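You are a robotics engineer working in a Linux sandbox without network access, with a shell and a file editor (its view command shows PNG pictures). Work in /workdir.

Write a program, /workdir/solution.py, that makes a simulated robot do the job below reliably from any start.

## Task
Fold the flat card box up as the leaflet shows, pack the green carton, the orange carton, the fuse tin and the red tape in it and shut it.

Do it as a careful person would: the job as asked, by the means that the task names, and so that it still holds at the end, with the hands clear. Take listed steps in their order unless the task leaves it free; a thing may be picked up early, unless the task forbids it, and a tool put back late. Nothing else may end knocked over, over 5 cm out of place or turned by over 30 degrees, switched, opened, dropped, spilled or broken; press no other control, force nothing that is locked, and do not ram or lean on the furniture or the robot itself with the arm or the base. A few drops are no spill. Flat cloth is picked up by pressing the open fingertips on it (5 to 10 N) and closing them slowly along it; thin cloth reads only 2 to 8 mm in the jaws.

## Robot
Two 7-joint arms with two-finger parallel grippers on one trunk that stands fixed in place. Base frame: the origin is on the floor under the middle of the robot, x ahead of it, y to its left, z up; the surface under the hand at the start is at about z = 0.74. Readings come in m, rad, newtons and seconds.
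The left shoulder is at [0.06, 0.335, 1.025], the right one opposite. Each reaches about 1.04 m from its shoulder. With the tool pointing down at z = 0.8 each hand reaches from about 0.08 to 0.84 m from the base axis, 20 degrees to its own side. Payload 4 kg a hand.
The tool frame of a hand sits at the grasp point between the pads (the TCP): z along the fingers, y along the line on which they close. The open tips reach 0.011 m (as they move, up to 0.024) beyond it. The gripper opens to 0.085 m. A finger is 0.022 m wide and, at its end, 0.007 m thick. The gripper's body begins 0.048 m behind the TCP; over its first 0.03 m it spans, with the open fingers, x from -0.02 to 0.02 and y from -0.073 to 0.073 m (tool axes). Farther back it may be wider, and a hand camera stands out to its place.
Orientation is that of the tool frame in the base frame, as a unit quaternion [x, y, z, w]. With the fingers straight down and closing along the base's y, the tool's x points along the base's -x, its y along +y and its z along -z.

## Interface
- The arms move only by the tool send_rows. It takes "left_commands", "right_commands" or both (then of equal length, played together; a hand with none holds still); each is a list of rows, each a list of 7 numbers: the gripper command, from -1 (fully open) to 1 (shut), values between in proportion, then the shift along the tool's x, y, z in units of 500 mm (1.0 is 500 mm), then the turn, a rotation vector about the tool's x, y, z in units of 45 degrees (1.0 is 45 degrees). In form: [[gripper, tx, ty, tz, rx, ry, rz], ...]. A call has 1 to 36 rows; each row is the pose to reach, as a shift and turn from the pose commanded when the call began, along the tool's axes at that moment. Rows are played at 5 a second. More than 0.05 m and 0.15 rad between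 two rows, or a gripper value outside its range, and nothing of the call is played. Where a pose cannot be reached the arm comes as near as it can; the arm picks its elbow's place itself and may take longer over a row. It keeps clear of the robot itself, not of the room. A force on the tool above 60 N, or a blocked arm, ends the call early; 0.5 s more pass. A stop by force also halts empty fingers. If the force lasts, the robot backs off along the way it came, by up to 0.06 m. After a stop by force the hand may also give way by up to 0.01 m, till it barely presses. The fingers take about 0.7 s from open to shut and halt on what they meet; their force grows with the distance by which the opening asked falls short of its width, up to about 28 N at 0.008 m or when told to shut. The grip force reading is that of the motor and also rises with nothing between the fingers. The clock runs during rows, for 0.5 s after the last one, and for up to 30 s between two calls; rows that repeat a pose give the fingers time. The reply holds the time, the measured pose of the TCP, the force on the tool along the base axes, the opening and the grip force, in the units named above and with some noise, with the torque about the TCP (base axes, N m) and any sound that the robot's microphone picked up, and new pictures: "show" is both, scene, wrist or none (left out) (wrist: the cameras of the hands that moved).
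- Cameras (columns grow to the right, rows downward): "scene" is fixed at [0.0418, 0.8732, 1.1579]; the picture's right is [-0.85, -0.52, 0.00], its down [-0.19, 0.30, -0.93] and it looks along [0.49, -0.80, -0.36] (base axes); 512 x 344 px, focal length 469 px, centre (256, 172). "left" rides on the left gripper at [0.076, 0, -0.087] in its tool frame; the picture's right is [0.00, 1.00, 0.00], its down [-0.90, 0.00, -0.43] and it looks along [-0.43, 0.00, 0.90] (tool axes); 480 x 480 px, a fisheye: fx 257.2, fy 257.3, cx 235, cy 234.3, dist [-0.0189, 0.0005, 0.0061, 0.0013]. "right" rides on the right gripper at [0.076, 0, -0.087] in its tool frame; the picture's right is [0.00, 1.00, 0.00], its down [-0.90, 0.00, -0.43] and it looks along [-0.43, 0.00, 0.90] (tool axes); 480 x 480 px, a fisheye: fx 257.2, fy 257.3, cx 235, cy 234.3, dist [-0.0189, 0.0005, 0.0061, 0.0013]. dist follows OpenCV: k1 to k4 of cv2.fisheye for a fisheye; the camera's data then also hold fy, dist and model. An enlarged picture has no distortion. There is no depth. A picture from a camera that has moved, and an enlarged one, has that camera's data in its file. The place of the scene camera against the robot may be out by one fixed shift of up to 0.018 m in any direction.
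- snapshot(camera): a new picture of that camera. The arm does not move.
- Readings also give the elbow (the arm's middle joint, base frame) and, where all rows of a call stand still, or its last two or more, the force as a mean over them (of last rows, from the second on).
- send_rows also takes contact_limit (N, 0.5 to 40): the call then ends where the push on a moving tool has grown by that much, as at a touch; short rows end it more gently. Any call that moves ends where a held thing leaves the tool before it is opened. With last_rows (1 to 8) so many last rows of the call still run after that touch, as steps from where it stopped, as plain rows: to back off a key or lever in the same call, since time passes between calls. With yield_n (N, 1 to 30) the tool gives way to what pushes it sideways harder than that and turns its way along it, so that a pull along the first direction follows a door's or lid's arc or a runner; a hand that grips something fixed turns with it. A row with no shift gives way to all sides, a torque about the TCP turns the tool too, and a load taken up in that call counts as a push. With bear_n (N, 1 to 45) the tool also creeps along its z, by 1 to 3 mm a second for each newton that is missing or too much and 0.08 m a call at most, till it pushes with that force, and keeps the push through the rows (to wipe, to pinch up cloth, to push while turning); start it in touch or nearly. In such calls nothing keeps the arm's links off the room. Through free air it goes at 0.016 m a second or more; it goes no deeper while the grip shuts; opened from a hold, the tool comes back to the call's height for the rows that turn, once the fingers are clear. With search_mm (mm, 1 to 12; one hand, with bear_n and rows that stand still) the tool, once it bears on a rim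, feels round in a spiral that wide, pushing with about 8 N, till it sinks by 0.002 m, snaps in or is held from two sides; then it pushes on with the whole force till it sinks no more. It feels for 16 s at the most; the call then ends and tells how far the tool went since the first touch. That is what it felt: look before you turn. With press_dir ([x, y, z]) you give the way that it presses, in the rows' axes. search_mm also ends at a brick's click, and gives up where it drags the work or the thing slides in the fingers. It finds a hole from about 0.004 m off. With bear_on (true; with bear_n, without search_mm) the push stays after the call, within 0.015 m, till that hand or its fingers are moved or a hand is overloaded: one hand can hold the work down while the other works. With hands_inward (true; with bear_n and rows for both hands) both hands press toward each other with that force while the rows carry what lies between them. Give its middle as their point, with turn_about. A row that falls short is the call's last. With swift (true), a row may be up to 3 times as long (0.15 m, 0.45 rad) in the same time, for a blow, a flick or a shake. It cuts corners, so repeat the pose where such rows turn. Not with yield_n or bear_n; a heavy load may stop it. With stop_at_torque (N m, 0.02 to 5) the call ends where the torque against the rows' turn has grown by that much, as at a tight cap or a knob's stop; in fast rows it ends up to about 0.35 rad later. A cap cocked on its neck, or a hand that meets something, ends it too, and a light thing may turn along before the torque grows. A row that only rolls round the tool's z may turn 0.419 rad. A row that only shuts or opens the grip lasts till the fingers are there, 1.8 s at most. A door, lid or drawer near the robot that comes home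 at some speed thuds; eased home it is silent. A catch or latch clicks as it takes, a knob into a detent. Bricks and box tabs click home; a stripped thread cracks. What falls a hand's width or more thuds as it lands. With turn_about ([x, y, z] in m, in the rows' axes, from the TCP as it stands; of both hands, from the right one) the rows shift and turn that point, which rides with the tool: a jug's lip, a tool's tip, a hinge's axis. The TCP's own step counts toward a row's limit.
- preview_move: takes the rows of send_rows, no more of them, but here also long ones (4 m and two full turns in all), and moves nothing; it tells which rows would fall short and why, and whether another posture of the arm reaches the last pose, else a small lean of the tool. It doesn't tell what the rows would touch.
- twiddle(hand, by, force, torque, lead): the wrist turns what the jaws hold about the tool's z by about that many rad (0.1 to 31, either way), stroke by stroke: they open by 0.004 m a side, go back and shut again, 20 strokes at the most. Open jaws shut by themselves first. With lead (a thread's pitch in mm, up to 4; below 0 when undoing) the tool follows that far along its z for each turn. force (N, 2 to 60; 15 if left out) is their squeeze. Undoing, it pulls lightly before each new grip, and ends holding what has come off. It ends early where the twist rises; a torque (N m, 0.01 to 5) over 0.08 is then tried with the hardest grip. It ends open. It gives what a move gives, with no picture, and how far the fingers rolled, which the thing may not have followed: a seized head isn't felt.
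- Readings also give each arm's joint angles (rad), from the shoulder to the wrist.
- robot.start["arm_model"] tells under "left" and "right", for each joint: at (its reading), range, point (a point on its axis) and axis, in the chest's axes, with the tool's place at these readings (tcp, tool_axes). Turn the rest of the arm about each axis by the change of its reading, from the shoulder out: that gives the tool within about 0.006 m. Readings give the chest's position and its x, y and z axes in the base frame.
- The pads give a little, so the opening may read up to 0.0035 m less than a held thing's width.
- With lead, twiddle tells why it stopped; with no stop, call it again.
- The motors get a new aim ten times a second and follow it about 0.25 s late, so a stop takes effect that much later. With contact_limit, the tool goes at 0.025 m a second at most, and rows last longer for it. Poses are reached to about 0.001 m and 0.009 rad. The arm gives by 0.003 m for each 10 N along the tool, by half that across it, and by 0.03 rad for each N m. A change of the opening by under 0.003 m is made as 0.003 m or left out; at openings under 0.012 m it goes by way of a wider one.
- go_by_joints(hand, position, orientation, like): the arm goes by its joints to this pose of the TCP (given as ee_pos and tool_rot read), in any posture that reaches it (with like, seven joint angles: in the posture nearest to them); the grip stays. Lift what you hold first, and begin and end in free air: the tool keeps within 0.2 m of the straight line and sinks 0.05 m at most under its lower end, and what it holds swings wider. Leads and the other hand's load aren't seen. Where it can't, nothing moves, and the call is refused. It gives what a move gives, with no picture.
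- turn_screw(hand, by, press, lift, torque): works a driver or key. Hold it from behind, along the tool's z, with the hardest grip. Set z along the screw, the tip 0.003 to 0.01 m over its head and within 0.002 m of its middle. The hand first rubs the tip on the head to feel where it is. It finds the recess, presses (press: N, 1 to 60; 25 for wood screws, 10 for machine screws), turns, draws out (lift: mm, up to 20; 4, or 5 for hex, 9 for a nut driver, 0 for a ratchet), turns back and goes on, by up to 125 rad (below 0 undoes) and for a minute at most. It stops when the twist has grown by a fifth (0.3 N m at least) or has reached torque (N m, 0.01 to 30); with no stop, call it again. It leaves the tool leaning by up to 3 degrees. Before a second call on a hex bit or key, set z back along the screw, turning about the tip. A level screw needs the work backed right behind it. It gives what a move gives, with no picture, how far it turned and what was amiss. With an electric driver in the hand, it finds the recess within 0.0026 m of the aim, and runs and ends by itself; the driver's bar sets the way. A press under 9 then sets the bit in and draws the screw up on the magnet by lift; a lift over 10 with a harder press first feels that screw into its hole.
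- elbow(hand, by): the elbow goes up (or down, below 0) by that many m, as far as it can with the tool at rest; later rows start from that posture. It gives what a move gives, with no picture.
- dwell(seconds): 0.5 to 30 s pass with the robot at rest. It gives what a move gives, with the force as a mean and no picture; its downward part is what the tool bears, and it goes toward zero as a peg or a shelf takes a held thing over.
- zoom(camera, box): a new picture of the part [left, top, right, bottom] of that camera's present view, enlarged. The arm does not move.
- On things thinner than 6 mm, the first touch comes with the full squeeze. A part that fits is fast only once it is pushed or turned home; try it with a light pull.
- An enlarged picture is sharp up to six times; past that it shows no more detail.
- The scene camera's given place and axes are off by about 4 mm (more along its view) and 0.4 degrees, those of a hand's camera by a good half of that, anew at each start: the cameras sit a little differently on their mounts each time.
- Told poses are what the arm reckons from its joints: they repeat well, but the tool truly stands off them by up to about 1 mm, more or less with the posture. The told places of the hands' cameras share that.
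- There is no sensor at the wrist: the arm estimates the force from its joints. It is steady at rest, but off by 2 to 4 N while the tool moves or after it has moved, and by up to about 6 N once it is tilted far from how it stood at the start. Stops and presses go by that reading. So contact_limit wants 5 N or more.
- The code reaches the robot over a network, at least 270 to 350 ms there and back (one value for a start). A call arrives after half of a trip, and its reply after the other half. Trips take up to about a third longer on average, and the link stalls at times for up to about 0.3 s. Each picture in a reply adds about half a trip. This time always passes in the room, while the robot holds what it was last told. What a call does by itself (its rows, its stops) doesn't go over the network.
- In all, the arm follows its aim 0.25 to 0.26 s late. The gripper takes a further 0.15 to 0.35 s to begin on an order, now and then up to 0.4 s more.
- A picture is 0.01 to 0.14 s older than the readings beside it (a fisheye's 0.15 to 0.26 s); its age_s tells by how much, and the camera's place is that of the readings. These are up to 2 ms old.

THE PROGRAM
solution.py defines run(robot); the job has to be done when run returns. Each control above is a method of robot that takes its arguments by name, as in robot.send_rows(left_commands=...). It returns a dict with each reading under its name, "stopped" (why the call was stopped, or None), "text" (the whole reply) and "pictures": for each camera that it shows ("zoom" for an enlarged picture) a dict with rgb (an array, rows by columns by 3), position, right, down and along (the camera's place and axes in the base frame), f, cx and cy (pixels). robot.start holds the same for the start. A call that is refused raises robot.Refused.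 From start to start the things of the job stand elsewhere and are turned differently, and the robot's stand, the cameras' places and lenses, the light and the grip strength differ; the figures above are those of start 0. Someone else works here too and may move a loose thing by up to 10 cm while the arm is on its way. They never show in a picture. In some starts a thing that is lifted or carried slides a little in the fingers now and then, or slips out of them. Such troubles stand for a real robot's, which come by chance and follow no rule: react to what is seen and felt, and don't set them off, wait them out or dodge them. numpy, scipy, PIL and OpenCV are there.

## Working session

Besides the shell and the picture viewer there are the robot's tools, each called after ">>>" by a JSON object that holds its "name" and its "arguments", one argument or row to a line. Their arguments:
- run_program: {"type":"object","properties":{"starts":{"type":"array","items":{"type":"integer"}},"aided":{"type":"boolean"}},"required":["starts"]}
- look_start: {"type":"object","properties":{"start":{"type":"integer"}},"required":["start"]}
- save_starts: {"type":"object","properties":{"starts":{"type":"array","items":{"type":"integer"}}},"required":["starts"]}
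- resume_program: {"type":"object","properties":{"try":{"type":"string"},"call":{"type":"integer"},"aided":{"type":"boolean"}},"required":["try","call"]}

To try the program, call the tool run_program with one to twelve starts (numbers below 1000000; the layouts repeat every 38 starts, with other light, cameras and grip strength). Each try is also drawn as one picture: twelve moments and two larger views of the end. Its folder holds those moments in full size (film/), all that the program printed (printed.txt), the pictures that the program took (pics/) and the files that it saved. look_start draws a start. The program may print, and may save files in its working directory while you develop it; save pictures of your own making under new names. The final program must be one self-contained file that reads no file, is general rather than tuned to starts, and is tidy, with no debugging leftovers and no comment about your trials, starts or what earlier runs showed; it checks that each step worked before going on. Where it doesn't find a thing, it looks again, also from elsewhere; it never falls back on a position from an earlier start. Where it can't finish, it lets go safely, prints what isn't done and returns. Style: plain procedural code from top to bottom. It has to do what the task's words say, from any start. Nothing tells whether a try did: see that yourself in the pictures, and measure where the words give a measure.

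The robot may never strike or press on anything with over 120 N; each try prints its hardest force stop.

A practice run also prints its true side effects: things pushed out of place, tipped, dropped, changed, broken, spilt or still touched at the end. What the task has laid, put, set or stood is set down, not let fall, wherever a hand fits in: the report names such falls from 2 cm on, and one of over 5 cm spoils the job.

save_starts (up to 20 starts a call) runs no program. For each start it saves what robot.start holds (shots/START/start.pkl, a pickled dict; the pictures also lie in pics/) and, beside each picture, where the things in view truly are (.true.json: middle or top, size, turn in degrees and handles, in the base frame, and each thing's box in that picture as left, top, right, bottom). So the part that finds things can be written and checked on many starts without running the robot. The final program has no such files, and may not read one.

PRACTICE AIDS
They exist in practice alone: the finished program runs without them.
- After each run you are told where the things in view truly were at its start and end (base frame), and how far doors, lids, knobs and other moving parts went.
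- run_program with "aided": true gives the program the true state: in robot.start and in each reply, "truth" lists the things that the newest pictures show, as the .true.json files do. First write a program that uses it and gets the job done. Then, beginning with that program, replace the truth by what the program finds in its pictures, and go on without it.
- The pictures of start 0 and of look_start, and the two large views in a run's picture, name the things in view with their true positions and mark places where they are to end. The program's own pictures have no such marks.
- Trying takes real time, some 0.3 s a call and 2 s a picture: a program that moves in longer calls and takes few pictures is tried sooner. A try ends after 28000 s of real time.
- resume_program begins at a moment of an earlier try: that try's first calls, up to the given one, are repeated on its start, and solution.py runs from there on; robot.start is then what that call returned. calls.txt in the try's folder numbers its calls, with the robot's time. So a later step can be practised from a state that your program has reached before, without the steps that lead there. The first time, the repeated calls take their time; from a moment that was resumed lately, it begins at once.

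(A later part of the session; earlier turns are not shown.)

>>> {"name": "run_program", "arguments": {
  "starts": [16,18,19,20,21,23,24,25,26,27,28,52],
  "aided": true
}}

```text
start 16: the program ran to its end; ended at 855 s after 355 calls; force stops 0; side effects: none; picture: runs/063_start16/film.png
truly, at the start (base frame, m): flat card box middle [0.438, 0.123, 0.741], turned 20.0 degrees; green carton middle [0.455, -0.17, 0.765], turned 4.0 degrees; flat card box inside top [0.438, 0.125, 0.743], turned 20.0 degrees; orange carton middle [0.461, -0.254, 0.763], turned 4.0 degrees; fuse tin middle [0.338, -0.178, 0.761], turned -86.0 degrees; red tape middle [0.344, -0.262, 0.76], turned -86.0 degrees; small goods board middle [0.396, -0.216, 0.745], turned -86.0 degrees; flat card box back wall middle [0.402, 0.221, 0.741], turned to -0.0 degrees (shut 90.0, open 0.0); flat card box front wall middle [0.474, 0.025, 0.741], turned to -0.0 degrees (shut 90.0, open 0.0); flat card box right side middle [0.55, 0.164, 0.741], turned to 0.0 degrees (shut 90.0, open 0.0); flat card box left side middle [0.326, 0.082, 0.741], turned to 0.0 degrees (shut 90.0, open 0.0); flat card box wall top middle [0.483, 0.001, 0.741], turned to -0.0 degrees (shut 90.0, open 0.0); flat card box right back ear middle [0.514, 0.262, 0.741], turned to 0.0 degrees (shut 90.0, open 0.0); flat card box left back ear middle [0.291, 0.18, 0.741], turned to 0.0 degrees (shut 90.0, open 0.0); flat card box right front ear middle [0.587, 0.064, 0.741], turned to -0.0 degrees (shut 90.0, open 0.0); flat card box inner wall middle [0.492, -0.023, 0.741], turned to 0.0 degrees (shut 90.0, open 0.0)
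truly, at the end (base frame, m): flat card box middle [0.513, 0.028, 0.741], turned 0.0 degrees; flat card box inside top [0.513, 0.03, 0.743], turned 0.0 degrees; fuse tin middle [0.473, 0.003, 0.753], turned 4.0 degrees; flat card box wall top middle [0.513, -0.051, 0.786], turned to 93.5 degrees (shut 90.0, open 0.0); flat card box front wall middle [0.513, -0.054, 0.764], turned to 89.4 degrees (shut 90.0, open 0.0); flat card box lid flap middle [0.513, -0.042, 0.769], turned to 86.9 degrees (shut 90.0, open 0.0); flat card box inner wall middle [0.513, -0.047, 0.764], turned to 85.6 degrees (shut 90.0, open 0.0); flat card box lid middle [0.513, 0.035, 0.787], turned to 92.6 degrees (shut 90.0, open 0.0); flat card box left lid wing middle [0.423, 0.032, 0.77], turned to 97.1 degrees (shut 90.0, open 0.0); flat card box right lid wing middle [0.602, 0.032, 0.77], turned to 98.0 degrees (shut 90.0, open 0.0); flat card box left side middle [0.416, 0.028, 0.764], turned to 89.6 degrees (shut 90.0, open 0.0); flat card box right side middle [0.61, 0.028, 0.764], turned to 89.6 degrees (shut 90.0, open 0.0); small goods board middle [0.396, -0.216, 0.745], turned -86.0 degrees; flat card box back wall middle [0.513, 0.111, 0.764], turned to 87.2 degrees (shut 90.0, open 0.0); flat card box left back ear middle [0.442, 0.106, 0.764], turned to 89.4 degrees (shut 90.0, open 0.0); flat card box right back ear middle [0.584, 0.106, 0.764], turned to 89.4 degrees (shut 90.0, open 0.0)
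truly, parts that move: flat card box back wall turns from 90 (shut) to 0 (open) degrees: -0 at the start, -0.1 to 90.8 on the way, 87.2 at the end; flat card box front wall turns from 90 (shut) to 0 (open) degrees: -0 at the start, -0 to 90.6 on the way, 89.4 at the end; flat card box right side turns from 90 (shut) to 0 (open) degrees: 0 at the start, 0 to 160.1 on the way, 89.6 at the end; flat card box left side turns from 90 (shut) to 0 (open) degrees: 0 at the start, 0 to 161 on the way, 89.6 at the end; flat card box wall top turns from 90 (shut) to 0 (open) degrees: -0 at the start, -0 to 118.7 on the way, 93.5 at the end; flat card box right back ear turns from 90 (shut) to 0 (open) degrees: 0 at the start, -75.7 to 172 on the way, 89.4 at the end; flat card box left back ear turns from 90 (shut) to 0 (open) degrees: 0 at the start, -78.9 to 172 on the way, 89.4 at the end; flat card box right front ear turns from 90 (shut) to 0 (open) degrees: -0 at the start, -75.7 to 163.2 on the way, 89.6 at the end
The box is folded, packed and shut.

start 18: the program ran to its end; ended at 918 s after 376 calls; force stops 0; side effects: none; picture: runs/063_start18/film.png
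truly, at the start (base frame, m): flat card box middle [0.454, 0.13, 0.741], turned 1.0 degrees; green carton middle [0.43, -0.252, 0.765], turned -97.0 degrees; flat card box inside top [0.454, 0.131, 0.743], turned 1.0 degrees; orange carton middle [0.347, -0.243, 0.763], turned -97.0 degrees; fuse tin middle [0.444, -0.136, 0.761], turned 173.0 degrees; red tape middle [0.36, -0.126, 0.76], turned 173.0 degrees; flat card box right side middle [0.573, 0.131, 0.741], turned to 0.0 degrees (shut 90.0, open 0.0); flat card box right front ear middle [0.574, 0.024, 0.741], turned to -0.0 degrees (shut 90.0, open 0.0); small goods board middle [0.396, -0.186, 0.745], turned 173.0 degrees; flat card box front wall middle [0.455, 0.025, 0.741], turned to -0.0 degrees (shut 90.0, open 0.0); flat card box wall top middle [0.455, 0.0, 0.741], turned to -0.0 degrees (shut 90.0, open 0.0); flat card box right back ear middle [0.572, 0.234, 0.741], turned to 0.0 degrees (shut 90.0, open 0.0); flat card box inner wall middle [0.455, -0.026, 0.741], turned to 0.0 degrees (shut 90.0, open 0.0); flat card box back wall middle [0.453, 0.234, 0.741], turned to -0.0 degrees (shut 90.0, open 0.0); flat card box left side middle [0.335, 0.129, 0.741], turned to 0.0 degrees (shut 90.0, open 0.0); flat card box left front ear middle [0.336, 0.022, 0.741], turned to -0.0 degrees (shut 90.0, open 0.0)
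truly, at the end (base frame, m): flat card box middle [0.511, 0.066, 0.741], turned 0.0 degrees; flat card box inside top [0.511, 0.068, 0.743], turned 0.0 degrees; red tape middle [0.551, 0.037, 0.752], turned -97.0 degrees; flat card box wall top middle [0.511, -0.012, 0.786], turned to 90.9 degrees (shut 90.0, open 0.0); flat card box lid flap middle [0.511, -0.004, 0.77], turned to 87.1 degrees (shut 90.0, open 0.0); flat card box front wall middle [0.511, -0.016, 0.764], turned to 89.3 degrees (shut 90.0, open 0.0); flat card box inner wall middle [0.511, -0.009, 0.764], turned to 88.2 degrees (shut 90.0, open 0.0); flat card box lid middle [0.511, 0.073, 0.787], turned to 92.4 degrees (shut 90.0, open 0.0); flat card box right lid wing middle [0.601, 0.07, 0.77], turned to 97.9 degrees (shut 90.0, open 0.0); flat card box left lid wing middle [0.422, 0.07, 0.77], turned to 97.7 degrees (shut 90.0, open 0.0); flat card box right side middle [0.608, 0.066, 0.764], turned to 89.2 degrees (shut 90.0, open 0.0); flat card box left side middle [0.414, 0.066, 0.764], turned to 89.2 degrees (shut 90.0, open 0.0); small goods board middle [0.396, -0.186, 0.745], turned 173.0 degrees; flat card box back wall middle [0.511, 0.149, 0.764], turned to 87.2 degrees (shut 90.0, open 0.0); flat card box right back ear middle [0.582, 0.145, 0.764], turned to 89.3 degrees (shut 90.0, open 0.0); flat card box left back ear middle [0.44, 0.145, 0.764], turned to 89.3 degrees (shut 90.0, open 0.0)
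truly, parts that move: flat card box right side turns from 90 (shut) to 0 (open) degrees: 0 at the start, 0 to 160.2 on the way, 89.2 at the end; flat card box right front ear turns from 90 (shut) to 0 (open) degrees: -0 at the start, -76.3 to 165.4 on the way, 89.6 at the end; flat card box front wall turns from 90 (shut) to 0 (open) degrees: -0 at the start, -0 to 90.7 on the way, 89.3 at the end; flat card box wall top turns from 90 (shut) to 0 (open) degrees: -0 at the start, -0 to 113 on the way, 90.9 at the end; flat card box right back ear turns from 90 (shut) to 0 (open) degrees: 0 at the start, -76.3 to 172 on the way, 89.3 at the end; flat card box inner wall turns from 90 (shut) to 0 (open) degrees: 0 at the start, 0 to 109.6 on the way, 88.2 at the end; flat card box back wall turns from 90 (shut) to 0 (open) degrees: -0 at the start, -0.1 to 90.7 on the way, 87.2 at the end; flat card box left side turns from 90 (shut) to 0 (open) degrees: 0 at the start, 0 to 161.2 on the way, 89.2 at the end
The box is folded, packed and shut.

start 19: the program ran to its end; ended at 857 s after 353 calls; force stops 0; side effects: none; picture: runs/063_start19/film.png
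truly, at the start (base frame, m): flat card box middle [0.499, 0.085, 0.741], turned -6.0 degrees; green carton middle [0.439, -0.375, 0.765], turned 176.0 degrees; flat card box inside top [0.499, 0.087, 0.743], turned -6.0 degrees; orange carton middle [0.445, -0.291, 0.763], turned 176.0 degrees; fuse tin middle [0.556, -0.382, 0.761], turned 86.0 degrees; red tape middle [0.562, -0.299, 0.76], turned 86.0 degrees; flat card box left front ear middle [0.369, -0.009, 0.741], turned to -0.0 degrees (shut 90.0, open 0.0); flat card box left side middle [0.38, 0.097, 0.741], turned to 0.0 degrees (shut 90.0, open 0.0); flat card box front wall middle [0.488, -0.019, 0.741], turned to -0.0 degrees (shut 90.0, open 0.0); flat card box wall top middle [0.485, -0.044, 0.741], turned to -0.0 degrees (shut 90.0, open 0.0); small goods board middle [0.504, -0.337, 0.745], turned 86.0 degrees; flat card box inner wall middle [0.483, -0.07, 0.741], turned to 0.0 degrees (shut 90.0, open 0.0); flat card box left back ear middle [0.391, 0.2, 0.741], turned to 0.0 degrees (shut 90.0, open 0.0); flat card box back wall middle [0.51, 0.189, 0.741], turned to -0.0 degrees (shut 90.0, open 0.0); flat card box right front ear middle [0.606, -0.034, 0.741], turned to -0.0 degrees (shut 90.0, open 0.0); flat card box right side middle [0.617, 0.073, 0.741], turned to 0.0 degrees (shut 90.0, open 0.0)
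truly, at the end (base frame, m): flat card box middle [0.51, 0.024, 0.741], turned 1.0 degrees; flat card box inside top [0.51, 0.026, 0.743], turned 1.0 degrees; flat card box wall top middle [0.512, -0.054, 0.786], turned to 91.2 degrees (shut 90.0, open 0.0); flat card box front wall middle [0.512, -0.058, 0.764], turned to 89.3 degrees (shut 90.0, open 0.0); flat card box lid flap middle [0.512, -0.046, 0.768], turned to 86.5 degrees (shut 90.0, open 0.0); flat card box inner wall middle [0.512, -0.05, 0.764], turned to 87.9 degrees (shut 90.0, open 0.0); flat card box lid middle [0.51, 0.031, 0.786], turned to 93.0 degrees (shut 90.0, open 0.0); flat card box right lid wing middle [0.6, 0.03, 0.769], turned to 97.8 degrees (shut 90.0, open 0.0); flat card box left lid wing middle [0.42, 0.027, 0.769], turned to 96.9 degrees (shut 90.0, open 0.0); flat card box right side middle [0.607, 0.026, 0.764], turned to 89.3 degrees (shut 90.0, open 0.0); flat card box left side middle [0.413, 0.022, 0.764], turned to 89.3 degrees (shut 90.0, open 0.0); flat card box back wall middle [0.508, 0.107, 0.764], turned to 87.2 degrees (shut 90.0, open 0.0); flat card box right back ear middle [0.58, 0.104, 0.764], turned to 89.3 degrees (shut 90.0, open 0.0); flat card box left back ear middle [0.437, 0.101, 0.764], turned to 89.3 degrees (shut 90.0, open 0.0); small goods board middle [0.504, -0.337, 0.745], turned 86.0 degrees; blue t-shirt middle [0.703, 0.534, 0.786], its own corners (two of the hem, then the upper outer ends) [[0.661, 0.436, 0.742], [0.679, 0.468, 0.741], [0.742, 0.437, 0.77], [0.729, 0.438, 0.744]], the middle of its top edge [0.724, 0.593, 0.819], 12% lying open
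truly, parts that move: flat card box left front ear turns from 90 (shut) to 0 (open) degrees: -0 at the start, -78.6 to 164.4 on the way, 89.6 at the end; flat card box left side turns from 90 (shut) to 0 (open) degrees: 0 at the start, 0 to 160.8 on the way, 89.3 at the end; flat card box front wall turns from 90 (shut) to 0 (open) degrees: -0 at the start, -0.1 to 90.6 on the way, 89.3 at the end; flat card box wall top turns from 90 (shut) to 0 (open) degrees: -0 at the start, -0 to 111.8 on the way, 91.2 at the end; flat card box inner wall turns from 90 (shut) to 0 (open) degrees: 0 at the start, 0 to 108.9 on the way, 87.9 at the end; flat card box left back ear turns from 90 (shut) to 0 (open) degrees: 0 at the start, -78.6 to 172 on the way, 89.3 at the end; flat card box back wall turns from 90 (shut) to 0 (open) degrees: -0 at the start, -0.1 to 90.7 on the way, 87.2 at the end; flat card box right front ear turns from 90 (shut) to 0 (open) degrees: -0 at the start, -75.7 to 163.6 on the way, 89.6 at the end
The box is folded, packed and shut.

start 20: the program ran to its end; ended at 920 s after 376 calls; force stops 0; side effects: none; picture: runs/063_start20/film.png
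truly, at the start (base frame, m): flat card box middle [0.432, 0.115, 0.741], turned 5.0 degrees; green carton middle [0.381, -0.144, 0.765], turned 44.0 degrees; flat card box inside top [0.432, 0.117, 0.743], turned 5.0 degrees; orange carton middle [0.439, -0.204, 0.763], turned 44.0 degrees; fuse tin middle [0.296, -0.225, 0.761], turned -46.0 degrees; red tape middle [0.355, -0.285, 0.76], turned -46.0 degrees; small goods board middle [0.365, -0.217, 0.745], turned -46.0 degrees; flat card box front wall middle [0.441, 0.011, 0.741], turned to -0.0 degrees (shut 90.0, open 0.0); flat card box right side middle [0.55, 0.125, 0.741], turned to 0.0 degrees (shut 90.0, open 0.0); flat card box wall top middle [0.443, -0.014, 0.741], turned to -0.0 degrees (shut 90.0, open 0.0); flat card box back wall middle [0.423, 0.219, 0.741], turned to -0.0 degrees (shut 90.0, open 0.0); flat card box left side middle [0.313, 0.105, 0.741], turned to 0.0 degrees (shut 90.0, open 0.0); flat card box right front ear middle [0.559, 0.019, 0.741], turned to -0.0 degrees (shut 90.0, open 0.0); flat card box inner wall middle [0.445, -0.04, 0.741], turned to 0.0 degrees (shut 90.0, open 0.0); flat card box right back ear middle [0.541, 0.229, 0.741], turned to 0.0 degrees (shut 90.0, open 0.0); flat card box left front ear middle [0.322, -0.001, 0.741], turned to -0.0 degrees (shut 90.0, open 0.0)
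truly, at the end (base frame, m): flat card box middle [0.514, 0.05, 0.741], turned 1.0 degrees; green carton middle [0.473, 0.083, 0.757], turned 0.0 degrees; flat card box inside top [0.514, 0.052, 0.743], turned 1.0 degrees; flat card box wall top middle [0.515, -0.029, 0.786], turned to 93.1 degrees (shut 90.0, open 0.0); flat card box front wall middle [0.515, -0.032, 0.764], turned to 89.4 degrees (shut 90.0, open 0.0); flat card box lid flap middle [0.514, -0.02, 0.768], turned to 86.7 degrees (shut 90.0, open 0.0); flat card box inner wall middle [0.515, -0.025, 0.764], turned to 86.0 degrees (shut 90.0, open 0.0); flat card box lid middle [0.514, 0.057, 0.787], turned to 92.7 degrees (shut 90.0, open 0.0); flat card box left lid wing middle [0.424, 0.053, 0.769], turned to 98.3 degrees (shut 90.0, open 0.0); flat card box right lid wing middle [0.603, 0.055, 0.769], turned to 98.3 degrees (shut 90.0, open 0.0); flat card box left side middle [0.417, 0.049, 0.764], turned to 89.5 degrees (shut 90.0, open 0.0); flat card box right side middle [0.61, 0.051, 0.764], turned to 89.5 degrees (shut 90.0, open 0.0); flat card box back wall middle [0.513, 0.133, 0.764], turned to 87.2 degrees (shut 90.0, open 0.0); flat card box left back ear middle [0.442, 0.128, 0.764], turned to 89.4 degrees (shut 90.0, open 0.0); flat card box right back ear middle [0.584, 0.129, 0.764], turned to 89.4 degrees (shut 90.0, open 0.0); small goods board middle [0.365, -0.217, 0.745], turned -46.0 degrees
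truly, parts that move: flat card box front wall turns from 90 (shut) to 0 (open) degrees: -0 at the start, -0 to 90.7 on the way, 89.4 at the end; flat card box right side turns from 90 (shut) to 0 (open) degrees: 0 at the start, 0 to 160.8 on the way, 89.5 at the end; flat card box wall top turns from 90 (shut) to 0 (open) degrees: -0 at the start, -0 to 116.6 on the way, 93.1 at the end; flat card box back wall turns from 90 (shut) to 0 (open) degrees: -0 at the start, -0.1 to 90.7 on the way, 87.2 at the end; flat card box left side turns from 90 (shut) to 0 (open) degrees: 0 at the start, 0 to 161 on the way, 89.5 at the end; flat card box right front ear turns from 90 (shut) to 0 (open) degrees: -0 at the start, -78.4 to 164.2 on the way, 89.6 at the end; flat card box inner wall turns from 90 (shut) to 0 (open) degrees: 0 at the start, 0 to 108.2 on the way, 86 at the end; flat card box right back ear turns from 90 (shut) to 0 (open) degrees: 0 at the start, -78.4 to 172 on the way, 89.4 at the end
The box is folded, packed and shut.

start 21: the program ran to its end; ended at 901 s after 375 calls; force stops 0; side effects: none; picture: runs/063_start21/film.png
truly, at the start (base frame, m): flat card box middle [0.546, -0.002, 0.741], turned -66.0 degrees; green carton middle [0.391, -0.343, 0.765], turned 133.0 degrees; flat card box inside top [0.548, -0.002, 0.743], turned -66.0 degrees; orange carton middle [0.452, -0.285, 0.763], turned 133.0 degrees; fuse tin middle [0.471, -0.428, 0.761], turned 43.0 degrees; red tape middle [0.532, -0.37, 0.76], turned 43.0 degrees; flat card box inner wall middle [0.404, -0.066, 0.741], turned to 0.0 degrees (shut 90.0, open 0.0); flat card box wall top middle [0.427, -0.055, 0.741], turned to -0.0 degrees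 (shut 90.0, open 0.0); flat card box front wall middle [0.451, -0.045, 0.741], turned to -0.0 degrees (shut 90.0, open 0.0); flat card box left front ear middle [0.4, 0.063, 0.741], turned to -0.0 degrees (shut 90.0, open 0.0); small goods board middle [0.464, -0.359, 0.745], turned 43.0 degrees; flat card box left side middle [0.498, 0.107, 0.741], turned to 0.0 degrees (shut 90.0, open 0.0); flat card box right front ear middle [0.497, -0.155, 0.741], turned to -0.0 degrees (shut 90.0, open 0.0); flat card box right side middle [0.595, -0.111, 0.741], turned to 0.0 degrees (shut 90.0, open 0.0); flat card box back wall middle [0.641, 0.04, 0.741], turned to -0.0 degrees (shut 90.0, open 0.0); flat card box left back ear middle [0.592, 0.149, 0.741], turned to 0.0 degrees (shut 90.0, open 0.0)
truly, at the end (base frame, m): flat card box middle [0.512, 0.027, 0.741], turned 1.0 degrees; flat card box inside top [0.512, 0.029, 0.743], turned 1.0 degrees; flat card box wall top middle [0.513, -0.051, 0.786], turned to 93.3 degrees (shut 90.0, open 0.0); flat card box front wall middle [0.513, -0.055, 0.764], turned to 89.4 degrees (shut 90.0, open 0.0); flat card box lid flap middle [0.513, -0.043, 0.768], turned to 86.7 degrees (shut 90.0, open 0.0); flat card box inner wall middle [0.513, -0.047, 0.764], turned to 85.8 degrees (shut 90.0, open 0.0); flat card box lid middle [0.512, 0.034, 0.786], turned to 92.8 degrees (shut 90.0, open 0.0); flat card box left lid wing middle [0.422, 0.031, 0.769], turned to 96.7 degrees (shut 90.0, open 0.0); flat card box right lid wing middle [0.602, 0.032, 0.769], turned to 97.7 degrees (shut 90.0, open 0.0); flat card box left side middle [0.416, 0.026, 0.764], turned to 89.6 degrees (shut 90.0, open 0.0); flat card box right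 side middle [0.609, 0.028, 0.764], turned to 89.6 degrees (shut 90.0, open 0.0); flat card box back wall middle [0.511, 0.11, 0.764], turned to 87.2 degrees (shut 90.0, open 0.0); flat card box left back ear middle [0.44, 0.105, 0.764], turned to 89.4 degrees (shut 90.0, open 0.0); flat card box right back ear middle [0.583, 0.106, 0.764], turned to 89.4 degrees (shut 90.0, open 0.0); small goods board middle [0.464, -0.359, 0.745], turned 43.0 degrees; blue t-shirt middle [0.702, 0.535, 0.786], its own corners (two of the hem, then the upper outer ends) [[0.66, 0.437, 0.742], [0.678, 0.468, 0.741], [0.742, 0.438, 0.77], [0.728, 0.439, 0.744]], the middle of its top edge [0.724, 0.593, 0.819], 12% lying open
truly, parts that move: flat card box inner wall turns from 90 (shut) to 0 (open) degrees: 0 at the start, 0 to 108.5 on the way, 85.8 at the end; flat card box wall top turns from 90 (shut) to 0 (open) degrees: -0 at the start, -0 to 117.9 on the way, 93.3 at the end; flat card box front wall turns from 90 (shut) to 0 (open) degrees: -0 at the start, -0 to 90.6 on the way, 89.4 at the end; flat card box left front ear turns from 90 (shut) to 0 (open) degrees: -0 at the start, -78.9 to 164.8 on the way, 89.6 at the end; flat card box left side turns from 90 (shut) to 0 (open) degrees: 0 at the start, 0 to 161.5 on the way, 89.6 at the end; flat card box right front ear turns from 90 (shut) to 0 (open) degrees: -0 at the start, -76 to 162.6 on the way, 89.6 at the end; flat card box right side turns from 90 (shut) to 0 (open) degrees: 0 at the start, 0 to 160.1 on the way, 89.6 at the end; flat card box back wall turns from 90 (shut) to 0 (open) degrees: -0 at the start, -0.2 to 90.7 on the way, 87.2 at the end
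The box is folded, packed and shut.

start 23: the program ran to its end; ended at 950 s after 380 calls; force stops 0; side effects: none; picture: runs/063_start23/film.png
truly, at the start (base frame, m): flat card box middle [0.469, 0.041, 0.741], turned -113.0 degrees; green carton middle [0.411, -0.295, 0.765], turned -179.0 degrees; flat card box inside top [0.47, 0.041, 0.743], turned -113.0 degrees; orange carton middle [0.409, -0.211, 0.763], turned -179.0 degrees; fuse tin middle [0.528, -0.293, 0.761], turned 91.0 degrees; red tape middle [0.526, -0.209, 0.76], turned 91.0 degrees; flat card box front wall middle [0.373, 0.081, 0.741], turned to -0.0 degrees (shut 90.0, open 0.0); flat card box wall top middle [0.349, 0.091, 0.741], turned to -0.0 degrees (shut 90.0, open 0.0); flat card box right front ear middle [0.325, -0.028, 0.741], turned to -0.0 degrees (shut 90.0, open 0.0); flat card box inner wall middle [0.325, 0.101, 0.741], turned to -0.0 degrees (shut 90.0, open 0.0); small goods board middle [0.472, -0.252, 0.745], turned 91.0 degrees; flat card box right side middle [0.423, -0.069, 0.741], turned to 0.0 degrees (shut 90.0, open 0.0); flat card box left front ear middle [0.416, 0.192, 0.741], turned to -0.0 degrees (shut 90.0, open 0.0); flat card box left side middle [0.515, 0.151, 0.741], turned to 0.0 degrees (shut 90.0, open 0.0); flat card box back wall middle [0.565, 0.001, 0.741], turned to -0.0 degrees (shut 90.0, open 0.0); flat card box right back ear middle [0.519, -0.108, 0.741], turned to 0.0 degrees (shut 90.0, open 0.0)
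truly, at the end (base frame, m): flat card box middle [0.513, 0.03, 0.741], turned 2.0 degrees; flat card box inside top [0.513, 0.032, 0.743], turned 2.0 degrees; flat card box wall top middle [0.515, -0.048, 0.786], turned to 93.1 degrees (shut 90.0, open 0.0); flat card box lid flap middle [0.515, -0.04, 0.769], turned to 87.0 degrees (shut 90.0, open 0.0); flat card box front wall middle [0.515, -0.052, 0.764], turned to 89.4 degrees (shut 90.0, open 0.0); flat card box inner wall middle [0.515, -0.045, 0.764], turned to 86.0 degrees (shut 90.0, open 0.0); flat card box lid middle [0.513, 0.037, 0.787], turned to 92.4 degrees (shut 90.0, open 0.0); flat card box left lid wing middle [0.423, 0.032, 0.77], turned to 96.3 degrees (shut 90.0, open 0.0); flat card box right lid wing middle [0.602, 0.037, 0.77], turned to 97.7 degrees (shut 90.0, open 0.0); flat card box left side middle [0.416, 0.028, 0.764], turned to 89.5 degrees (shut 90.0, open 0.0); flat card box right side middle [0.609, 0.033, 0.764], turned to 89.5 degrees (shut 90.0, open 0.0); small goods board middle [0.472, -0.252, 0.745], turned 91.0 degrees; flat card box back wall middle [0.51, 0.113, 0.764], turned to 87.2 degrees (shut 90.0, open 0.0); flat card box left back ear middle [0.439, 0.107, 0.764], turned to 89.4 degrees (shut 90.0, open 0.0); flat card box right back ear middle [0.582, 0.111, 0.764], turned to 89.4 degrees (shut 90.0, open 0.0); blue t-shirt middle [0.702, 0.535, 0.786], its own corners (two of the hem, then the upper outer ends) [[0.66, 0.437, 0.742], [0.678, 0.468, 0.741], [0.742, 0.438, 0.77], [0.728, 0.439, 0.744]], the middle of its top edge [0.724, 0.593, 0.819], 12% lying open
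truly, parts that move: flat card box front wall turns from 90 (shut) to 0 (open) degrees: -0 at the start, -0 to 90.6 on the way, 89.4 at the end; flat card box wall top turns from 90 (shut) to 0 (open) degrees: -0 at the start, -0 to 118.4 on the way, 93.1 at the end; flat card box right front ear turns from 90 (shut) to 0 (open) degrees: -0 at the start, -78.4 to 162.6 on the way, 89.6 at the end; flat card box inner wall turns from 90 (shut) to 0 (open) degrees: -0 at the start, -0 to 107.5 on the way, 86 at the end; flat card box right side turns from 90 (shut) to 0 (open) degrees: 0 at the start, 0 to 160.8 on the way, 89.5 at the end; flat card box left front ear turns from 90 (shut) to 0 (open) degrees: -0 at the start, -78.7 to 166.1 on the way, 89.6 at the end; flat card box left side turns from 90 (shut) to 0 (open) degrees: 0 at the start, 0 to 160.9 on the way, 89.5 at the end; flat card box back wall turns from 90 (shut) to 0 (open) degrees: -0 at the start, -0.1 to 90.8 on the way, 87.2 at the end
The box is folded, packed and shut.

start 24: the program ran to its end; ended at 838 s after 353 calls; force stops 0; side effects: none; picture: runs/063_start24/film.png
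truly, at the start (base frame, m): flat card box middle [0.563, 0.127, 0.741], turned 5.0 degrees; green carton middle [0.486, -0.183, 0.765], turned 42.0 degrees; flat card box inside top [0.563, 0.129, 0.743], turned 5.0 degrees; orange carton middle [0.543, -0.245, 0.763], turned 42.0 degrees; fuse tin middle [0.4, -0.262, 0.761], turned -48.0 degrees; red tape middle [0.456, -0.324, 0.76], turned -48.0 degrees; small goods board middle [0.469, -0.256, 0.745], turned -48.0 degrees; flat card box left side middle [0.444, 0.117, 0.741], turned to 0.0 degrees (shut 90.0, open 0.0); flat card box left front ear middle [0.454, 0.01, 0.741], turned to -0.0 degrees (shut 90.0, open 0.0); flat card box front wall middle [0.572, 0.023, 0.741], turned to -0.0 degrees (shut 90.0, open 0.0); flat card box wall top middle [0.575, -0.002, 0.741], turned to -0.0 degrees (shut 90.0, open 0.0); flat card box left back ear middle [0.435, 0.22, 0.741], turned to 0.0 degrees (shut 90.0, open 0.0); flat card box inner wall middle [0.577, -0.028, 0.741], turned to 0.0 degrees (shut 90.0, open 0.0); flat card box back wall middle [0.554, 0.231, 0.741], turned to -0.0 degrees (shut 90.0, open 0.0); flat card box right side middle [0.682, 0.138, 0.741], turned to 0.0 degrees (shut 90.0, open 0.0); flat card box right front ear middle [0.691, 0.032, 0.741], turned to -0.0 degrees (shut 90.0, open 0.0)
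truly, at the end (base frame, m): flat card box middle [0.511, 0.029, 0.741], turned 2.0 degrees; flat card box inside top [0.511, 0.031, 0.743], turned 2.0 degrees; flat card box wall top middle [0.513, -0.049, 0.786], turned to 93.5 degrees (shut 90.0, open 0.0); flat card box front wall middle [0.513, -0.053, 0.764], turned to 89.4 degrees (shut 90.0, open 0.0); flat card box lid flap middle [0.513, -0.041, 0.769], turned to 86.9 degrees (shut 90.0, open 0.0); flat card box inner wall middle [0.513, -0.045, 0.764], turned to 85.6 degrees (shut 90.0, open 0.0); flat card box lid middle [0.51, 0.036, 0.787], turned to 92.6 degrees (shut 90.0, open 0.0); flat card box right lid wing middle [0.6, 0.036, 0.77], turned to 97.9 degrees (shut 90.0, open 0.0); flat card box left lid wing middle [0.421, 0.031, 0.77], turned to 97.7 degrees (shut 90.0, open 0.0); flat card box right side middle [0.607, 0.032, 0.764], turned to 89.6 degrees (shut 90.0, open 0.0); flat card box left side middle [0.414, 0.027, 0.764], turned to 89.6 degrees (shut 90.0, open 0.0); small goods board middle [0.469, -0.256, 0.745], turned -48.0 degrees; flat card box back wall middle [0.508, 0.112, 0.764], turned to 87.2 degrees (shut 90.0, open 0.0); flat card box right back ear middle [0.58, 0.11, 0.764], turned to 89.4 degrees (shut 90.0, open 0.0); flat card box left back ear middle [0.437, 0.106, 0.764], turned to 89.4 degrees (shut 90.0, open 0.0); blue t-shirt middle [0.703, 0.584, 0.786], its own corners (two of the hem, then the upper outer ends) [[0.661, 0.486, 0.742], [0.679, 0.518, 0.741], [0.742, 0.487, 0.77], [0.729, 0.488, 0.744]], the middle of its top edge [0.724, 0.643, 0.819], 12% lying open
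truly, parts that move: flat card box left side turns from 90 (shut) to 0 (open) degrees: 0 at the start, 0 to 160.8 on the way, 89.6 at the end; flat card box left front ear turns from 90 (shut) to 0 (open) degrees: -0 at the start, -78.6 to 164.4 on the way, 89.6 at the end; flat card box front wall turns from 90 (shut) to 0 (open) degrees: -0 at the start, -0 to 90.6 on the way, 89.4 at the end; flat card box wall top turns from 90 (shut) to 0 (open) degrees: -0 at the start, -0 to 120.9 on the way, 93.5 at the end; flat card box left back ear turns from 90 (shut) to 0 (open) degrees: 0 at the start, -78.6 to 172 on the way, 89.4 at the end; flat card box inner wall turns from 90 (shut) to 0 (open) degrees: 0 at the start, -0.2 to 109.6 on the way, 85.6 at the end; flat card box back wall turns from 90 (shut) to 0 (open) degrees: -0 at the start, -0.1 to 90.7 on the way, 87.2 at the end; flat card box right side turns from 90 (shut) to 0 (open) degrees: 0 at the start, 0 to 160.2 on the way, 89.6 at the end
The box is folded, packed and shut.

start 25: the program ran to its end; ended at 668 s after 278 calls; force stops 0; side effects: none; picture: runs/063_start25/film.png
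truly, at the start (base frame, m): flat card box middle [0.42, 0.044, 0.741], turned -116.0 degrees; green carton middle [0.282, -0.284, 0.765], turned 175.0 degrees; flat card box inside top [0.422, 0.044, 0.743], turned -116.0 degrees; orange carton middle [0.289, -0.201, 0.763], turned 175.0 degrees; fuse tin middle [0.399, -0.294, 0.761], turned 85.0 degrees; red tape middle [0.406, -0.21, 0.76], turned 85.0 degrees; flat card box back wall middle [0.514, -0.001, 0.741], turned to -0.0 degrees (shut 90.0, open 0.0); flat card box left side middle [0.472, 0.152, 0.741], turned to 0.0 degrees (shut 90.0, open 0.0); flat card box left back ear middle [0.565, 0.107, 0.741], turned to 0.0 degrees (shut 90.0, open 0.0); flat card box right side middle [0.369, -0.063, 0.741], turned to 0.0 degrees (shut 90.0, open 0.0); flat card box right back ear middle [0.462, -0.108, 0.741], turned to 0.0 degrees (shut 90.0, open 0.0); flat card box front wall middle [0.326, 0.089, 0.741], turned to -0.0 degrees (shut 90.0, open 0.0); flat card box lid middle [0.604, -0.044, 0.741], turned to 0.0 degrees (shut 90.0, open 0.0); flat card box wall top middle [0.303, 0.101, 0.741], turned to -0.0 degrees (shut 90.0, open 0.0); flat card box left front ear middle [0.376, 0.198, 0.741], turned to -0.0 degrees (shut 90.0, open 0.0); flat card box right front ear middle [0.273, -0.017, 0.741], turned to -0.0 degrees (shut 90.0, open 0.0)
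truly, at the end (base frame, m): flat card box middle [0.515, 0.032, 0.741], turned 1.0 degrees; green carton middle [0.282, -0.284, 0.765], turned 175.0 degrees; flat card box inside top [0.515, 0.034, 0.743], turned 1.0 degrees; orange carton middle [0.289, -0.201, 0.763], turned 175.0 degrees; fuse tin middle [0.399, -0.294, 0.761], turned 85.0 degrees; red tape middle [0.406, -0.21, 0.76], turned 85.0 degrees; small goods board middle [0.347, -0.247, 0.745], turned 85.0 degrees; flat card box lid flap middle [0.512, 0.283, 0.866], turned to 48.7 degrees (shut 90.0, open 0.0); flat card box left lid wing middle [0.423, 0.209, 0.823], turned to 97.4 degrees (shut 90.0, open 0.0); flat card box lid middle [0.513, 0.216, 0.807], turned to -0.2 degrees (shut 90.0, open 0.0); flat card box right lid wing middle [0.603, 0.211, 0.823], turned to 98.7 degrees (shut 90.0, open 0.0); flat card box wall top middle [0.516, -0.046, 0.786], turned to 92.7 degrees (shut 90.0, open 0.0); flat card box front wall middle [0.516, -0.05, 0.764], turned to 89.4 degrees (shut 90.0, open 0.0); flat card box inner wall middle [0.516, -0.042, 0.764], turned to 86.4 degrees (shut 90.0, open 0.0); flat card box back wall middle [0.514, 0.133, 0.754], turned to 32.7 degrees (shut 90.0, open 0.0); flat card box left side middle [0.419, 0.031, 0.764], turned to 89.5 degrees (shut 90.0, open 0.0)
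truly, parts that move: flat card box back wall turns from 90 (shut) to 0 (open) degrees: -0 at the start, -0.1 to 32.7 on the way, 32.7 at the end; flat card box left side turns from 90 (shut) to 0 (open) degrees: 0 at the start, 0 to 160.9 on the way, 89.5 at the end; flat card box left back ear turns from 90 (shut) to 0 (open) degrees: 0 at the start, -78.7 to 172 on the way, 95 at the end; flat card box right side turns from 90 (shut) to 0 (open) degrees: 0 at the start, 0 to 160.2 on the way, 89.5 at the end; flat card box right back ear turns from 90 (shut) to 0 (open) degrees: 0 at the start, -76.4 to 172 on the way, 94.4 at the end; flat card box front wall turns from 90 (shut) to 0 (open) degrees: -0 at the start, -0 to 90.6 on the way, 89.4 at the end; flat card box lid turns from 90 (shut) to 0 (open) degrees: 0 at the start, -0.7 to 9.6 on the way, -0.2 at the end; flat card box wall top turns from 90 (shut) to 0 (open) degrees: -0 at the start, -0 to 118.7 on the way, 92.7 at the end
Not done: packing the goods, shutting the lid (stopped in row 2 (right hand): the arm was blocked (upper arm on something outside); the commanded pose is now the measured one).

start 26: the program ran to its end; ended at 1000 s after 411 calls; force stops 0; side effects: none; picture: runs/063_start26/film.png
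truly, at the start (base frame, m): flat card box middle [0.521, 0.164, 0.741], turned -59.0 degrees; green carton middle [0.39, -0.303, 0.765], turned -160.0 degrees; flat card box inside top [0.522, 0.165, 0.743], turned -59.0 degrees; orange carton middle [0.362, -0.224, 0.763], turned -160.0 degrees; fuse tin middle [0.5, -0.264, 0.761], turned 110.0 degrees; red tape middle [0.472, -0.185, 0.76], turned 110.0 degrees; small goods board middle [0.434, -0.243, 0.745], turned 110.0 degrees; flat card box right side middle [0.583, 0.062, 0.741], turned to 0.0 degrees (shut 90.0, open 0.0); flat card box front wall middle [0.432, 0.11, 0.741], turned to -0.0 degrees (shut 90.0, open 0.0); flat card box back wall middle [0.61, 0.218, 0.741], turned to -0.0 degrees (shut 90.0, open 0.0); flat card box wall top middle [0.41, 0.097, 0.741], turned to -0.0 degrees (shut 90.0, open 0.0); flat card box right front ear middle [0.491, 0.007, 0.741], turned to -0.0 degrees (shut 90.0, open 0.0); flat card box left side middle [0.459, 0.266, 0.741], turned to 0.0 degrees (shut 90.0, open 0.0); flat card box right back ear middle [0.671, 0.116, 0.741], turned to 0.0 degrees (shut 90.0, open 0.0); flat card box inner wall middle [0.388, 0.084, 0.741], turned to 0.0 degrees (shut 90.0, open 0.0); flat card box left front ear middle [0.368, 0.211, 0.741], turned to -0.0 degrees (shut 90.0, open 0.0)
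truly, at the end (base frame, m): flat card box middle [0.512, 0.027, 0.741], turned 2.0 degrees; flat card box inside top [0.512, 0.029, 0.743], turned 2.0 degrees; flat card box wall top middle [0.514, -0.051, 0.786], turned to 92.1 degrees (shut 90.0, open 0.0); flat card box front wall middle [0.514, -0.055, 0.764], turned to 89.3 degrees (shut 90.0, open 0.0); flat card box lid flap middle [0.514, -0.043, 0.769], turned to 86.8 degrees (shut 90.0, open 0.0); flat card box inner wall middle [0.514, -0.048, 0.764], turned to 87.0 degrees (shut 90.0, open 0.0); flat card box lid middle [0.512, 0.034, 0.787], turned to 92.6 degrees (shut 90.0, open 0.0); flat card box right lid wing middle [0.601, 0.034, 0.77], turned to 98.1 degrees (shut 90.0, open 0.0); flat card box left lid wing middle [0.422, 0.029, 0.77], turned to 97.1 degrees (shut 90.0, open 0.0); flat card box right side middle [0.608, 0.03, 0.764], turned to 89.4 degrees (shut 90.0, open 0.0); flat card box left side middle [0.415, 0.025, 0.764], turned to 89.4 degrees (shut 90.0, open 0.0); small goods board middle [0.434, -0.243, 0.745], turned 110.0 degrees; flat card box back wall middle [0.509, 0.11, 0.764], turned to 87.2 degrees (shut 90.0, open 0.0); flat card box right back ear middle [0.581, 0.108, 0.764], turned to 89.3 degrees (shut 90.0, open 0.0); flat card box left back ear middle [0.438, 0.104, 0.764], turned to 89.3 degrees (shut 90.0, open 0.0); blue t-shirt middle [0.652, 0.635, 0.786], its own corners (two of the hem, then the upper outer ends) [[0.61, 0.537, 0.742], [0.628, 0.568, 0.741], [0.692, 0.538, 0.77], [0.678, 0.539, 0.744]], the middle of its top edge [0.674, 0.693, 0.819], 12% lying open
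truly, parts that move: flat card box right side turns from 90 (shut) to 0 (open) degrees: 0 at the start, 0 to 160.9 on the way, 89.4 at the end; flat card box front wall turns from 90 (shut) to 0 (open) degrees: -0 at the start, -0 to 90.6 on the way, 89.3 at the end; flat card box back wall turns from 90 (shut) to 0 (open) degrees: -0 at the start, -0.1 to 90.7 on the way, 87.2 at the end; flat card box wall top turns from 90 (shut) to 0 (open) degrees: -0 at the start, -0 to 119.3 on the way, 92.1 at the end; flat card box right front ear turns from 90 (shut) to 0 (open) degrees: -0 at the start, -78.7 to 162.8 on the way, 89.6 at the end; flat card box left side turns from 90 (shut) to 0 (open) degrees: 0 at the start, 0 to 161 on the way, 89.4 at the end; flat card box right back ear turns from 90 (shut) to 0 (open) degrees: 0 at the start, -78.7 to 172 on the way, 89.3 at the end; flat card box inner wall turns from 90 (shut) to 0 (open) degrees: 0 at the start, 0 to 111.8 on the way, 87 at the end
The box is folded, packed and shut.

start 27: the program ran to its end; ended at 848 s after 353 calls; force stops 0; side effects: none; picture: runs/063_start27/film.png
truly, at the start (base frame, m): flat card box middle [0.484, 0.178, 0.741], turned -2.0 degrees; green carton middle [0.372, -0.117, 0.765], turned 72.0 degrees; flat card box inside top [0.484, 0.179, 0.743], turned -2.0 degrees; orange carton middle [0.452, -0.143, 0.763], turned 72.0 degrees; fuse tin middle [0.336, -0.228, 0.761], turned -18.0 degrees; red tape middle [0.415, -0.254, 0.76], turned -18.0 degrees; flat card box right side middle [0.603, 0.173, 0.741], turned to 0.0 degrees (shut 90.0, open 0.0); flat card box back wall middle [0.488, 0.282, 0.741], turned to -0.0 degrees (shut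 90.0, open 0.0); flat card box front wall middle [0.48, 0.074, 0.741], turned to -0.0 degrees (shut 90.0, open 0.0); flat card box right back ear middle [0.607, 0.277, 0.741], turned to 0.0 degrees (shut 90.0, open 0.0); flat card box wall top middle [0.479, 0.048, 0.741], turned to -0.0 degrees (shut 90.0, open 0.0); flat card box left side middle [0.365, 0.182, 0.741], turned to 0.0 degrees (shut 90.0, open 0.0); flat card box right front ear middle [0.599, 0.066, 0.741], turned to -0.0 degrees (shut 90.0, open 0.0); flat card box inner wall middle [0.478, 0.022, 0.741], turned to 0.0 degrees (shut 90.0, open 0.0); flat card box left back ear middle [0.369, 0.286, 0.741], turned to 0.0 degrees (shut 90.0, open 0.0); flat card box left front ear middle [0.361, 0.076, 0.741], turned to -0.0 degrees (shut 90.0, open 0.0)
truly, at the end (base frame, m): flat card box middle [0.507, 0.081, 0.741], turned 3.0 degrees; green carton middle [0.466, 0.111, 0.757], turned 2.0 degrees; flat card box inside top [0.507, 0.082, 0.743], turned 3.0 degrees; flat card box wall top middle [0.511, 0.002, 0.786], turned to 93.2 degrees (shut 90.0, open 0.0); flat card box front wall middle [0.511, -0.001, 0.764], turned to 89.4 degrees (shut 90.0, open 0.0); flat card box lid flap middle [0.51, 0.01, 0.769], turned to 86.8 degrees (shut 90.0, open 0.0); flat card box inner wall middle [0.511, 0.006, 0.764], turned to 85.9 degrees (shut 90.0, open 0.0); flat card box lid middle [0.507, 0.088, 0.787], turned to 92.6 degrees (shut 90.0, open 0.0); flat card box right lid wing middle [0.597, 0.089, 0.77], turned to 98.0 degrees (shut 90.0, open 0.0); flat card box left lid wing middle [0.417, 0.081, 0.77], turned to 96.7 degrees (shut 90.0, open 0.0); flat card box right side middle [0.604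, 0.085, 0.764], turned to 89.6 degrees (shut 90.0, open 0.0); flat card box left side middle [0.411, 0.076, 0.764], turned to 89.6 degrees (shut 90.0, open 0.0); flat card box back wall middle [0.504, 0.163, 0.764], turned to 87.2 degrees (shut 90.0, open 0.0); flat card box right back ear middle [0.575, 0.162, 0.764], turned to 89.4 degrees (shut 90.0, open 0.0); flat card box left back ear middle [0.433, 0.156, 0.764], turned to 89.4 degrees (shut 90.0, open 0.0); small goods board middle [0.393, -0.189, 0.745], turned -18.0 degrees
truly, parts that move: flat card box right side turns from 90 (shut) to 0 (open) degrees: 0 at the start, 0 to 160.6 on the way, 89.6 at the end; flat card box back wall turns from 90 (shut) to 0 (open) degrees: -0 at the start, -0.2 to 90.8 on the way, 87.2 at the end; flat card box front wall turns from 90 (shut) to 0 (open) degrees: -0 at the start, -0 to 90.7 on the way, 89.4 at the end; flat card box right back ear turns from 90 (shut) to 0 (open) degrees: 0 at the start, -77.6 to 172 on the way, 89.4 at the end; flat card box wall top turns from 90 (shut) to 0 (open) degrees: -0 at the start, -0 to 117.5 on the way, 93.2 at the end; flat card box left side turns from 90 (shut) to 0 (open) degrees: 0 at the start, 0 to 160.9 on the way, 89.6 at the end; flat card box right front ear turns from 90 (shut) to 0 (open) degrees: -0 at the start, -77.6 to 163.4 on the way, 89.6 at the end; flat card box inner wall turns from 90 (shut) to 0 (open) degrees: 0 at the start, 0 to 109.8 on the way, 85.9 at the end
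The box is folded, packed and shut.

start 28: the program ran to its end; ended at 919 s after 375 calls; force stops 0; side effects: none; picture: runs/063_start28/film.png
truly, at the start (base frame, m): flat card box middle [0.429, 0.075, 0.741], turned -63.0 degrees; green carton middle [0.329, -0.295, 0.765], turned -175.0 degrees; flat card box inside top [0.431, 0.076, 0.743], turned -63.0 degrees; orange carton middle [0.322, -0.211, 0.763], turned -175.0 degrees; fuse tin middle [0.446, -0.285, 0.761], turned 95.0 degrees; red tape middle [0.438, -0.201, 0.76], turned 95.0 degrees; flat card box back wall middle [0.522, 0.123, 0.741], turned to -0.0 degrees (shut 90.0, open 0.0); flat card box right back ear middle [0.576, 0.017, 0.741], turned to 0.0 degrees (shut 90.0, open 0.0); flat card box right side middle [0.484, -0.031, 0.741], turned to 0.0 degrees (shut 90.0, open 0.0); flat card box lid middle [0.61, 0.168, 0.741], turned to 0.0 degrees (shut 90.0, open 0.0); flat card box right lid wing middle [0.663, 0.072, 0.741], turned to 0.0 degrees (shut 90.0, open 0.0); flat card box left back ear middle [0.468, 0.229, 0.741], turned to 0.0 degrees (shut 90.0, open 0.0); small goods board middle [0.387, -0.248, 0.745], turned 95.0 degrees; flat card box left lid wing middle [0.563, 0.267, 0.741], turned to 0.0 degrees (shut 90.0, open 0.0); flat card box left side middle [0.375, 0.182, 0.741], turned to 0.0 degrees (shut 90.0, open 0.0); flat card box front wall middle [0.337, 0.028, 0.741], turned to -0.0 degrees (shut 90.0, open 0.0)
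truly, at the end (base frame, m): flat card box middle [0.511, 0.025, 0.741], turned 0.0 degrees; flat card box inside top [0.511, 0.027, 0.743], turned 0.0 degrees; orange carton middle [0.555, 0.057, 0.755], turned 180.0 degrees; flat card box wall top middle [0.511, -0.054, 0.786], turned to 93.4 degrees (shut 90.0, open 0.0); flat card box lid flap middle [0.511, -0.045, 0.77], turned to 87.3 degrees (shut 90.0, open 0.0); flat card box front wall middle [0.511, -0.057, 0.764], turned to 89.4 degrees (shut 90.0, open 0.0); flat card box inner wall middle [0.511, -0.05, 0.764], turned to 85.7 degrees (shut 90.0, open 0.0); flat card box lid middle [0.511, 0.032, 0.787], turned to 92.1 degrees (shut 90.0, open 0.0); flat card box right lid wing middle [0.601, 0.029, 0.77], turned to 97.2 degrees (shut 90.0, open 0.0); flat card box left lid wing middle [0.421, 0.029, 0.77], turned to 97.5 degrees (shut 90.0, open 0.0); flat card box right side middle [0.608, 0.025, 0.764], turned to 89.6 degrees (shut 90.0, open 0.0); flat card box left side middle [0.414, 0.025, 0.764], turned to 89.6 degrees (shut 90.0, open 0.0); flat card box back wall middle [0.511, 0.108, 0.764], turned to 87.1 degrees (shut 90.0, open 0.0); flat card box right back ear middle [0.582, 0.103, 0.764], turned to 89.4 degrees (shut 90.0, open 0.0); flat card box left back ear middle [0.44, 0.104, 0.764], turned to 89.4 degrees (shut 90.0, open 0.0); small goods board middle [0.387, -0.248, 0.745], turned 95.0 degrees
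truly, parts that move: flat card box back wall turns from 90 (shut) to 0 (open) degrees: -0 at the start, -0.3 to 90.8 on the way, 87.1 at the end; flat card box right back ear turns from 90 (shut) to 0 (open) degrees: 0 at the start, -78.6 to 172 on the way, 89.4 at the end; flat card box right side turns from 90 (shut) to 0 (open) degrees: 0 at the start, 0 to 160.9 on the way, 89.6 at the end; flat card box lid turns from 90 (shut) to 0 (open) degrees: 0 at the start, -0.9 to 92.1 on the way, 92.1 at the end; flat card box right lid wing turns from 90 (shut) to 0 (open) degrees: 0 at the start, 0 to 172 on the way, 97.2 at the end; flat card box left back ear turns from 90 (shut) to 0 (open) degrees: 0 at the start, -78.7 to 172 on the way, 89.4 at the end; flat card box left lid wing turns from 90 (shut) to 0 (open) degrees: 0 at the start, 0 to 172 on the way, 97.5 at the end; flat card box left side turns from 90 (shut) to 0 (open) degrees: 0 at the start, 0 to 160.8 on the way, 89.6 at the end
The box is folded, packed and shut.

start 52: the program ran to its end; ended at 1004 s after 416 calls; force stops 0; side effects: none; picture: runs/063_start52/film.png
truly, at the start (base frame, m): flat card box middle [0.478, 0.076, 0.741], turned -63.0 degrees; green carton middle [0.517, -0.314, 0.765], turned -72.0 degrees; flat card box inside top [0.479, 0.077, 0.743], turned -63.0 degrees; orange carton middle [0.438, -0.341, 0.763], turned -72.0 degrees; fuse tin middle [0.481, -0.203, 0.761], turned -162.0 degrees; red tape middle [0.401, -0.23, 0.76], turned -162.0 degrees; flat card box back wall middle [0.571, 0.123, 0.741], turned to -0.0 degrees (shut 90.0, open 0.0); flat card box right back ear middle [0.624, 0.016, 0.741], turned to 0.0 degrees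 (shut 90.0, open 0.0); flat card box right side middle [0.531, -0.03, 0.741], turned to 0.0 degrees (shut 90.0, open 0.0); small goods board middle [0.458, -0.269, 0.745], turned -162.0 degrees; flat card box left back ear middle [0.517, 0.229, 0.741], turned to 0.0 degrees (shut 90.0, open 0.0); flat card box left side middle [0.424, 0.183, 0.741], turned to 0.0 degrees (shut 90.0, open 0.0); flat card box lid middle [0.66, 0.167, 0.741], turned to 0.0 degrees (shut 90.0, open 0.0); flat card box front wall middle [0.384, 0.03, 0.741], turned to -0.0 degrees (shut 90.0, open 0.0); flat card box right lid wing middle [0.711, 0.071, 0.741], turned to 0.0 degrees (shut 90.0, open 0.0); flat card box left lid wing middle [0.613, 0.266, 0.741], turned to 0.0 degrees (shut 90.0, open 0.0)
truly, at the end (base frame, m): flat card box middle [0.507, 0.023, 0.741], turned 2.0 degrees; flat card box inside top [0.507, 0.025, 0.743], turned 2.0 degrees; fuse tin middle [0.468, -0.006, 0.753], turned -70.0 degrees; red tape middle [0.547, -0.005, 0.752], turned -71.0 degrees; flat card box wall top middle [0.51, -0.055, 0.786], turned to 92.9 degrees (shut 90.0, open 0.0); flat card box lid flap middle [0.509, -0.047, 0.77], turned to 87.1 degrees (shut 90.0, open 0.0); flat card box front wall middle [0.51, -0.059, 0.764], turned to 89.4 degrees (shut 90.0, open 0.0); flat card box inner wall middle [0.51, -0.051, 0.764], turned to 86.2 degrees (shut 90.0, open 0.0); flat card box lid middle [0.507, 0.03, 0.787], turned to 92.3 degrees (shut 90.0, open 0.0); flat card box right lid wing middle [0.596, 0.03, 0.77], turned to 98.5 degrees (shut 90.0, open 0.0); flat card box left lid wing middle [0.417, 0.025, 0.77], turned to 97.8 degrees (shut 90.0, open 0.0); flat card box right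 side middle [0.604, 0.026, 0.764], turned to 89.5 degrees (shut 90.0, open 0.0); flat card box left side middle [0.411, 0.02, 0.764], turned to 89.5 degrees (shut 90.0, open 0.0); small goods board middle [0.458, -0.269, 0.745], turned -162.0 degrees; flat card box back wall middle [0.505, 0.106, 0.764], turned to 87.2 degrees (shut 90.0, open 0.0); flat card box right back ear middle [0.576, 0.104, 0.764], turned to 89.4 degrees (shut 90.0, open 0.0)
truly, parts that move: flat card box back wall turns from 90 (shut) to 0 (open) degrees: -0 at the start, -0.2 to 90.7 on the way, 87.2 at the end; flat card box right back ear turns from 90 (shut) to 0 (open) degrees: 0 at the start, -78.2 to 172 on the way, 89.4 at the end; flat card box right side turns from 90 (shut) to 0 (open) degrees: 0 at the start, 0 to 160.8 on the way, 89.5 at the end; flat card box left back ear turns from 90 (shut) to 0 (open) degrees: 0 at the start, -78.8 to 172 on the way, 89.4 at the end; flat card box left side turns from 90 (shut) to 0 (open) degrees: 0 at the start, 0 to 160.9 on the way, 89.5 at the end; flat card box lid turns from 90 (shut) to 0 (open) degrees: 0 at the start, -0.8 to 92.3 on the way, 92.3 at the end; flat card box front wall turns from 90 (shut) to 0 (open) degrees: -0 at the start, -0 to 90.7 on the way, 89.4 at the end; flat card box right lid wing turns from 90 (shut) to 0 (open) degrees: 0 at the start, 0 to 172 on the way, 98.5 at the end
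The box is folded, packed and shut.
```

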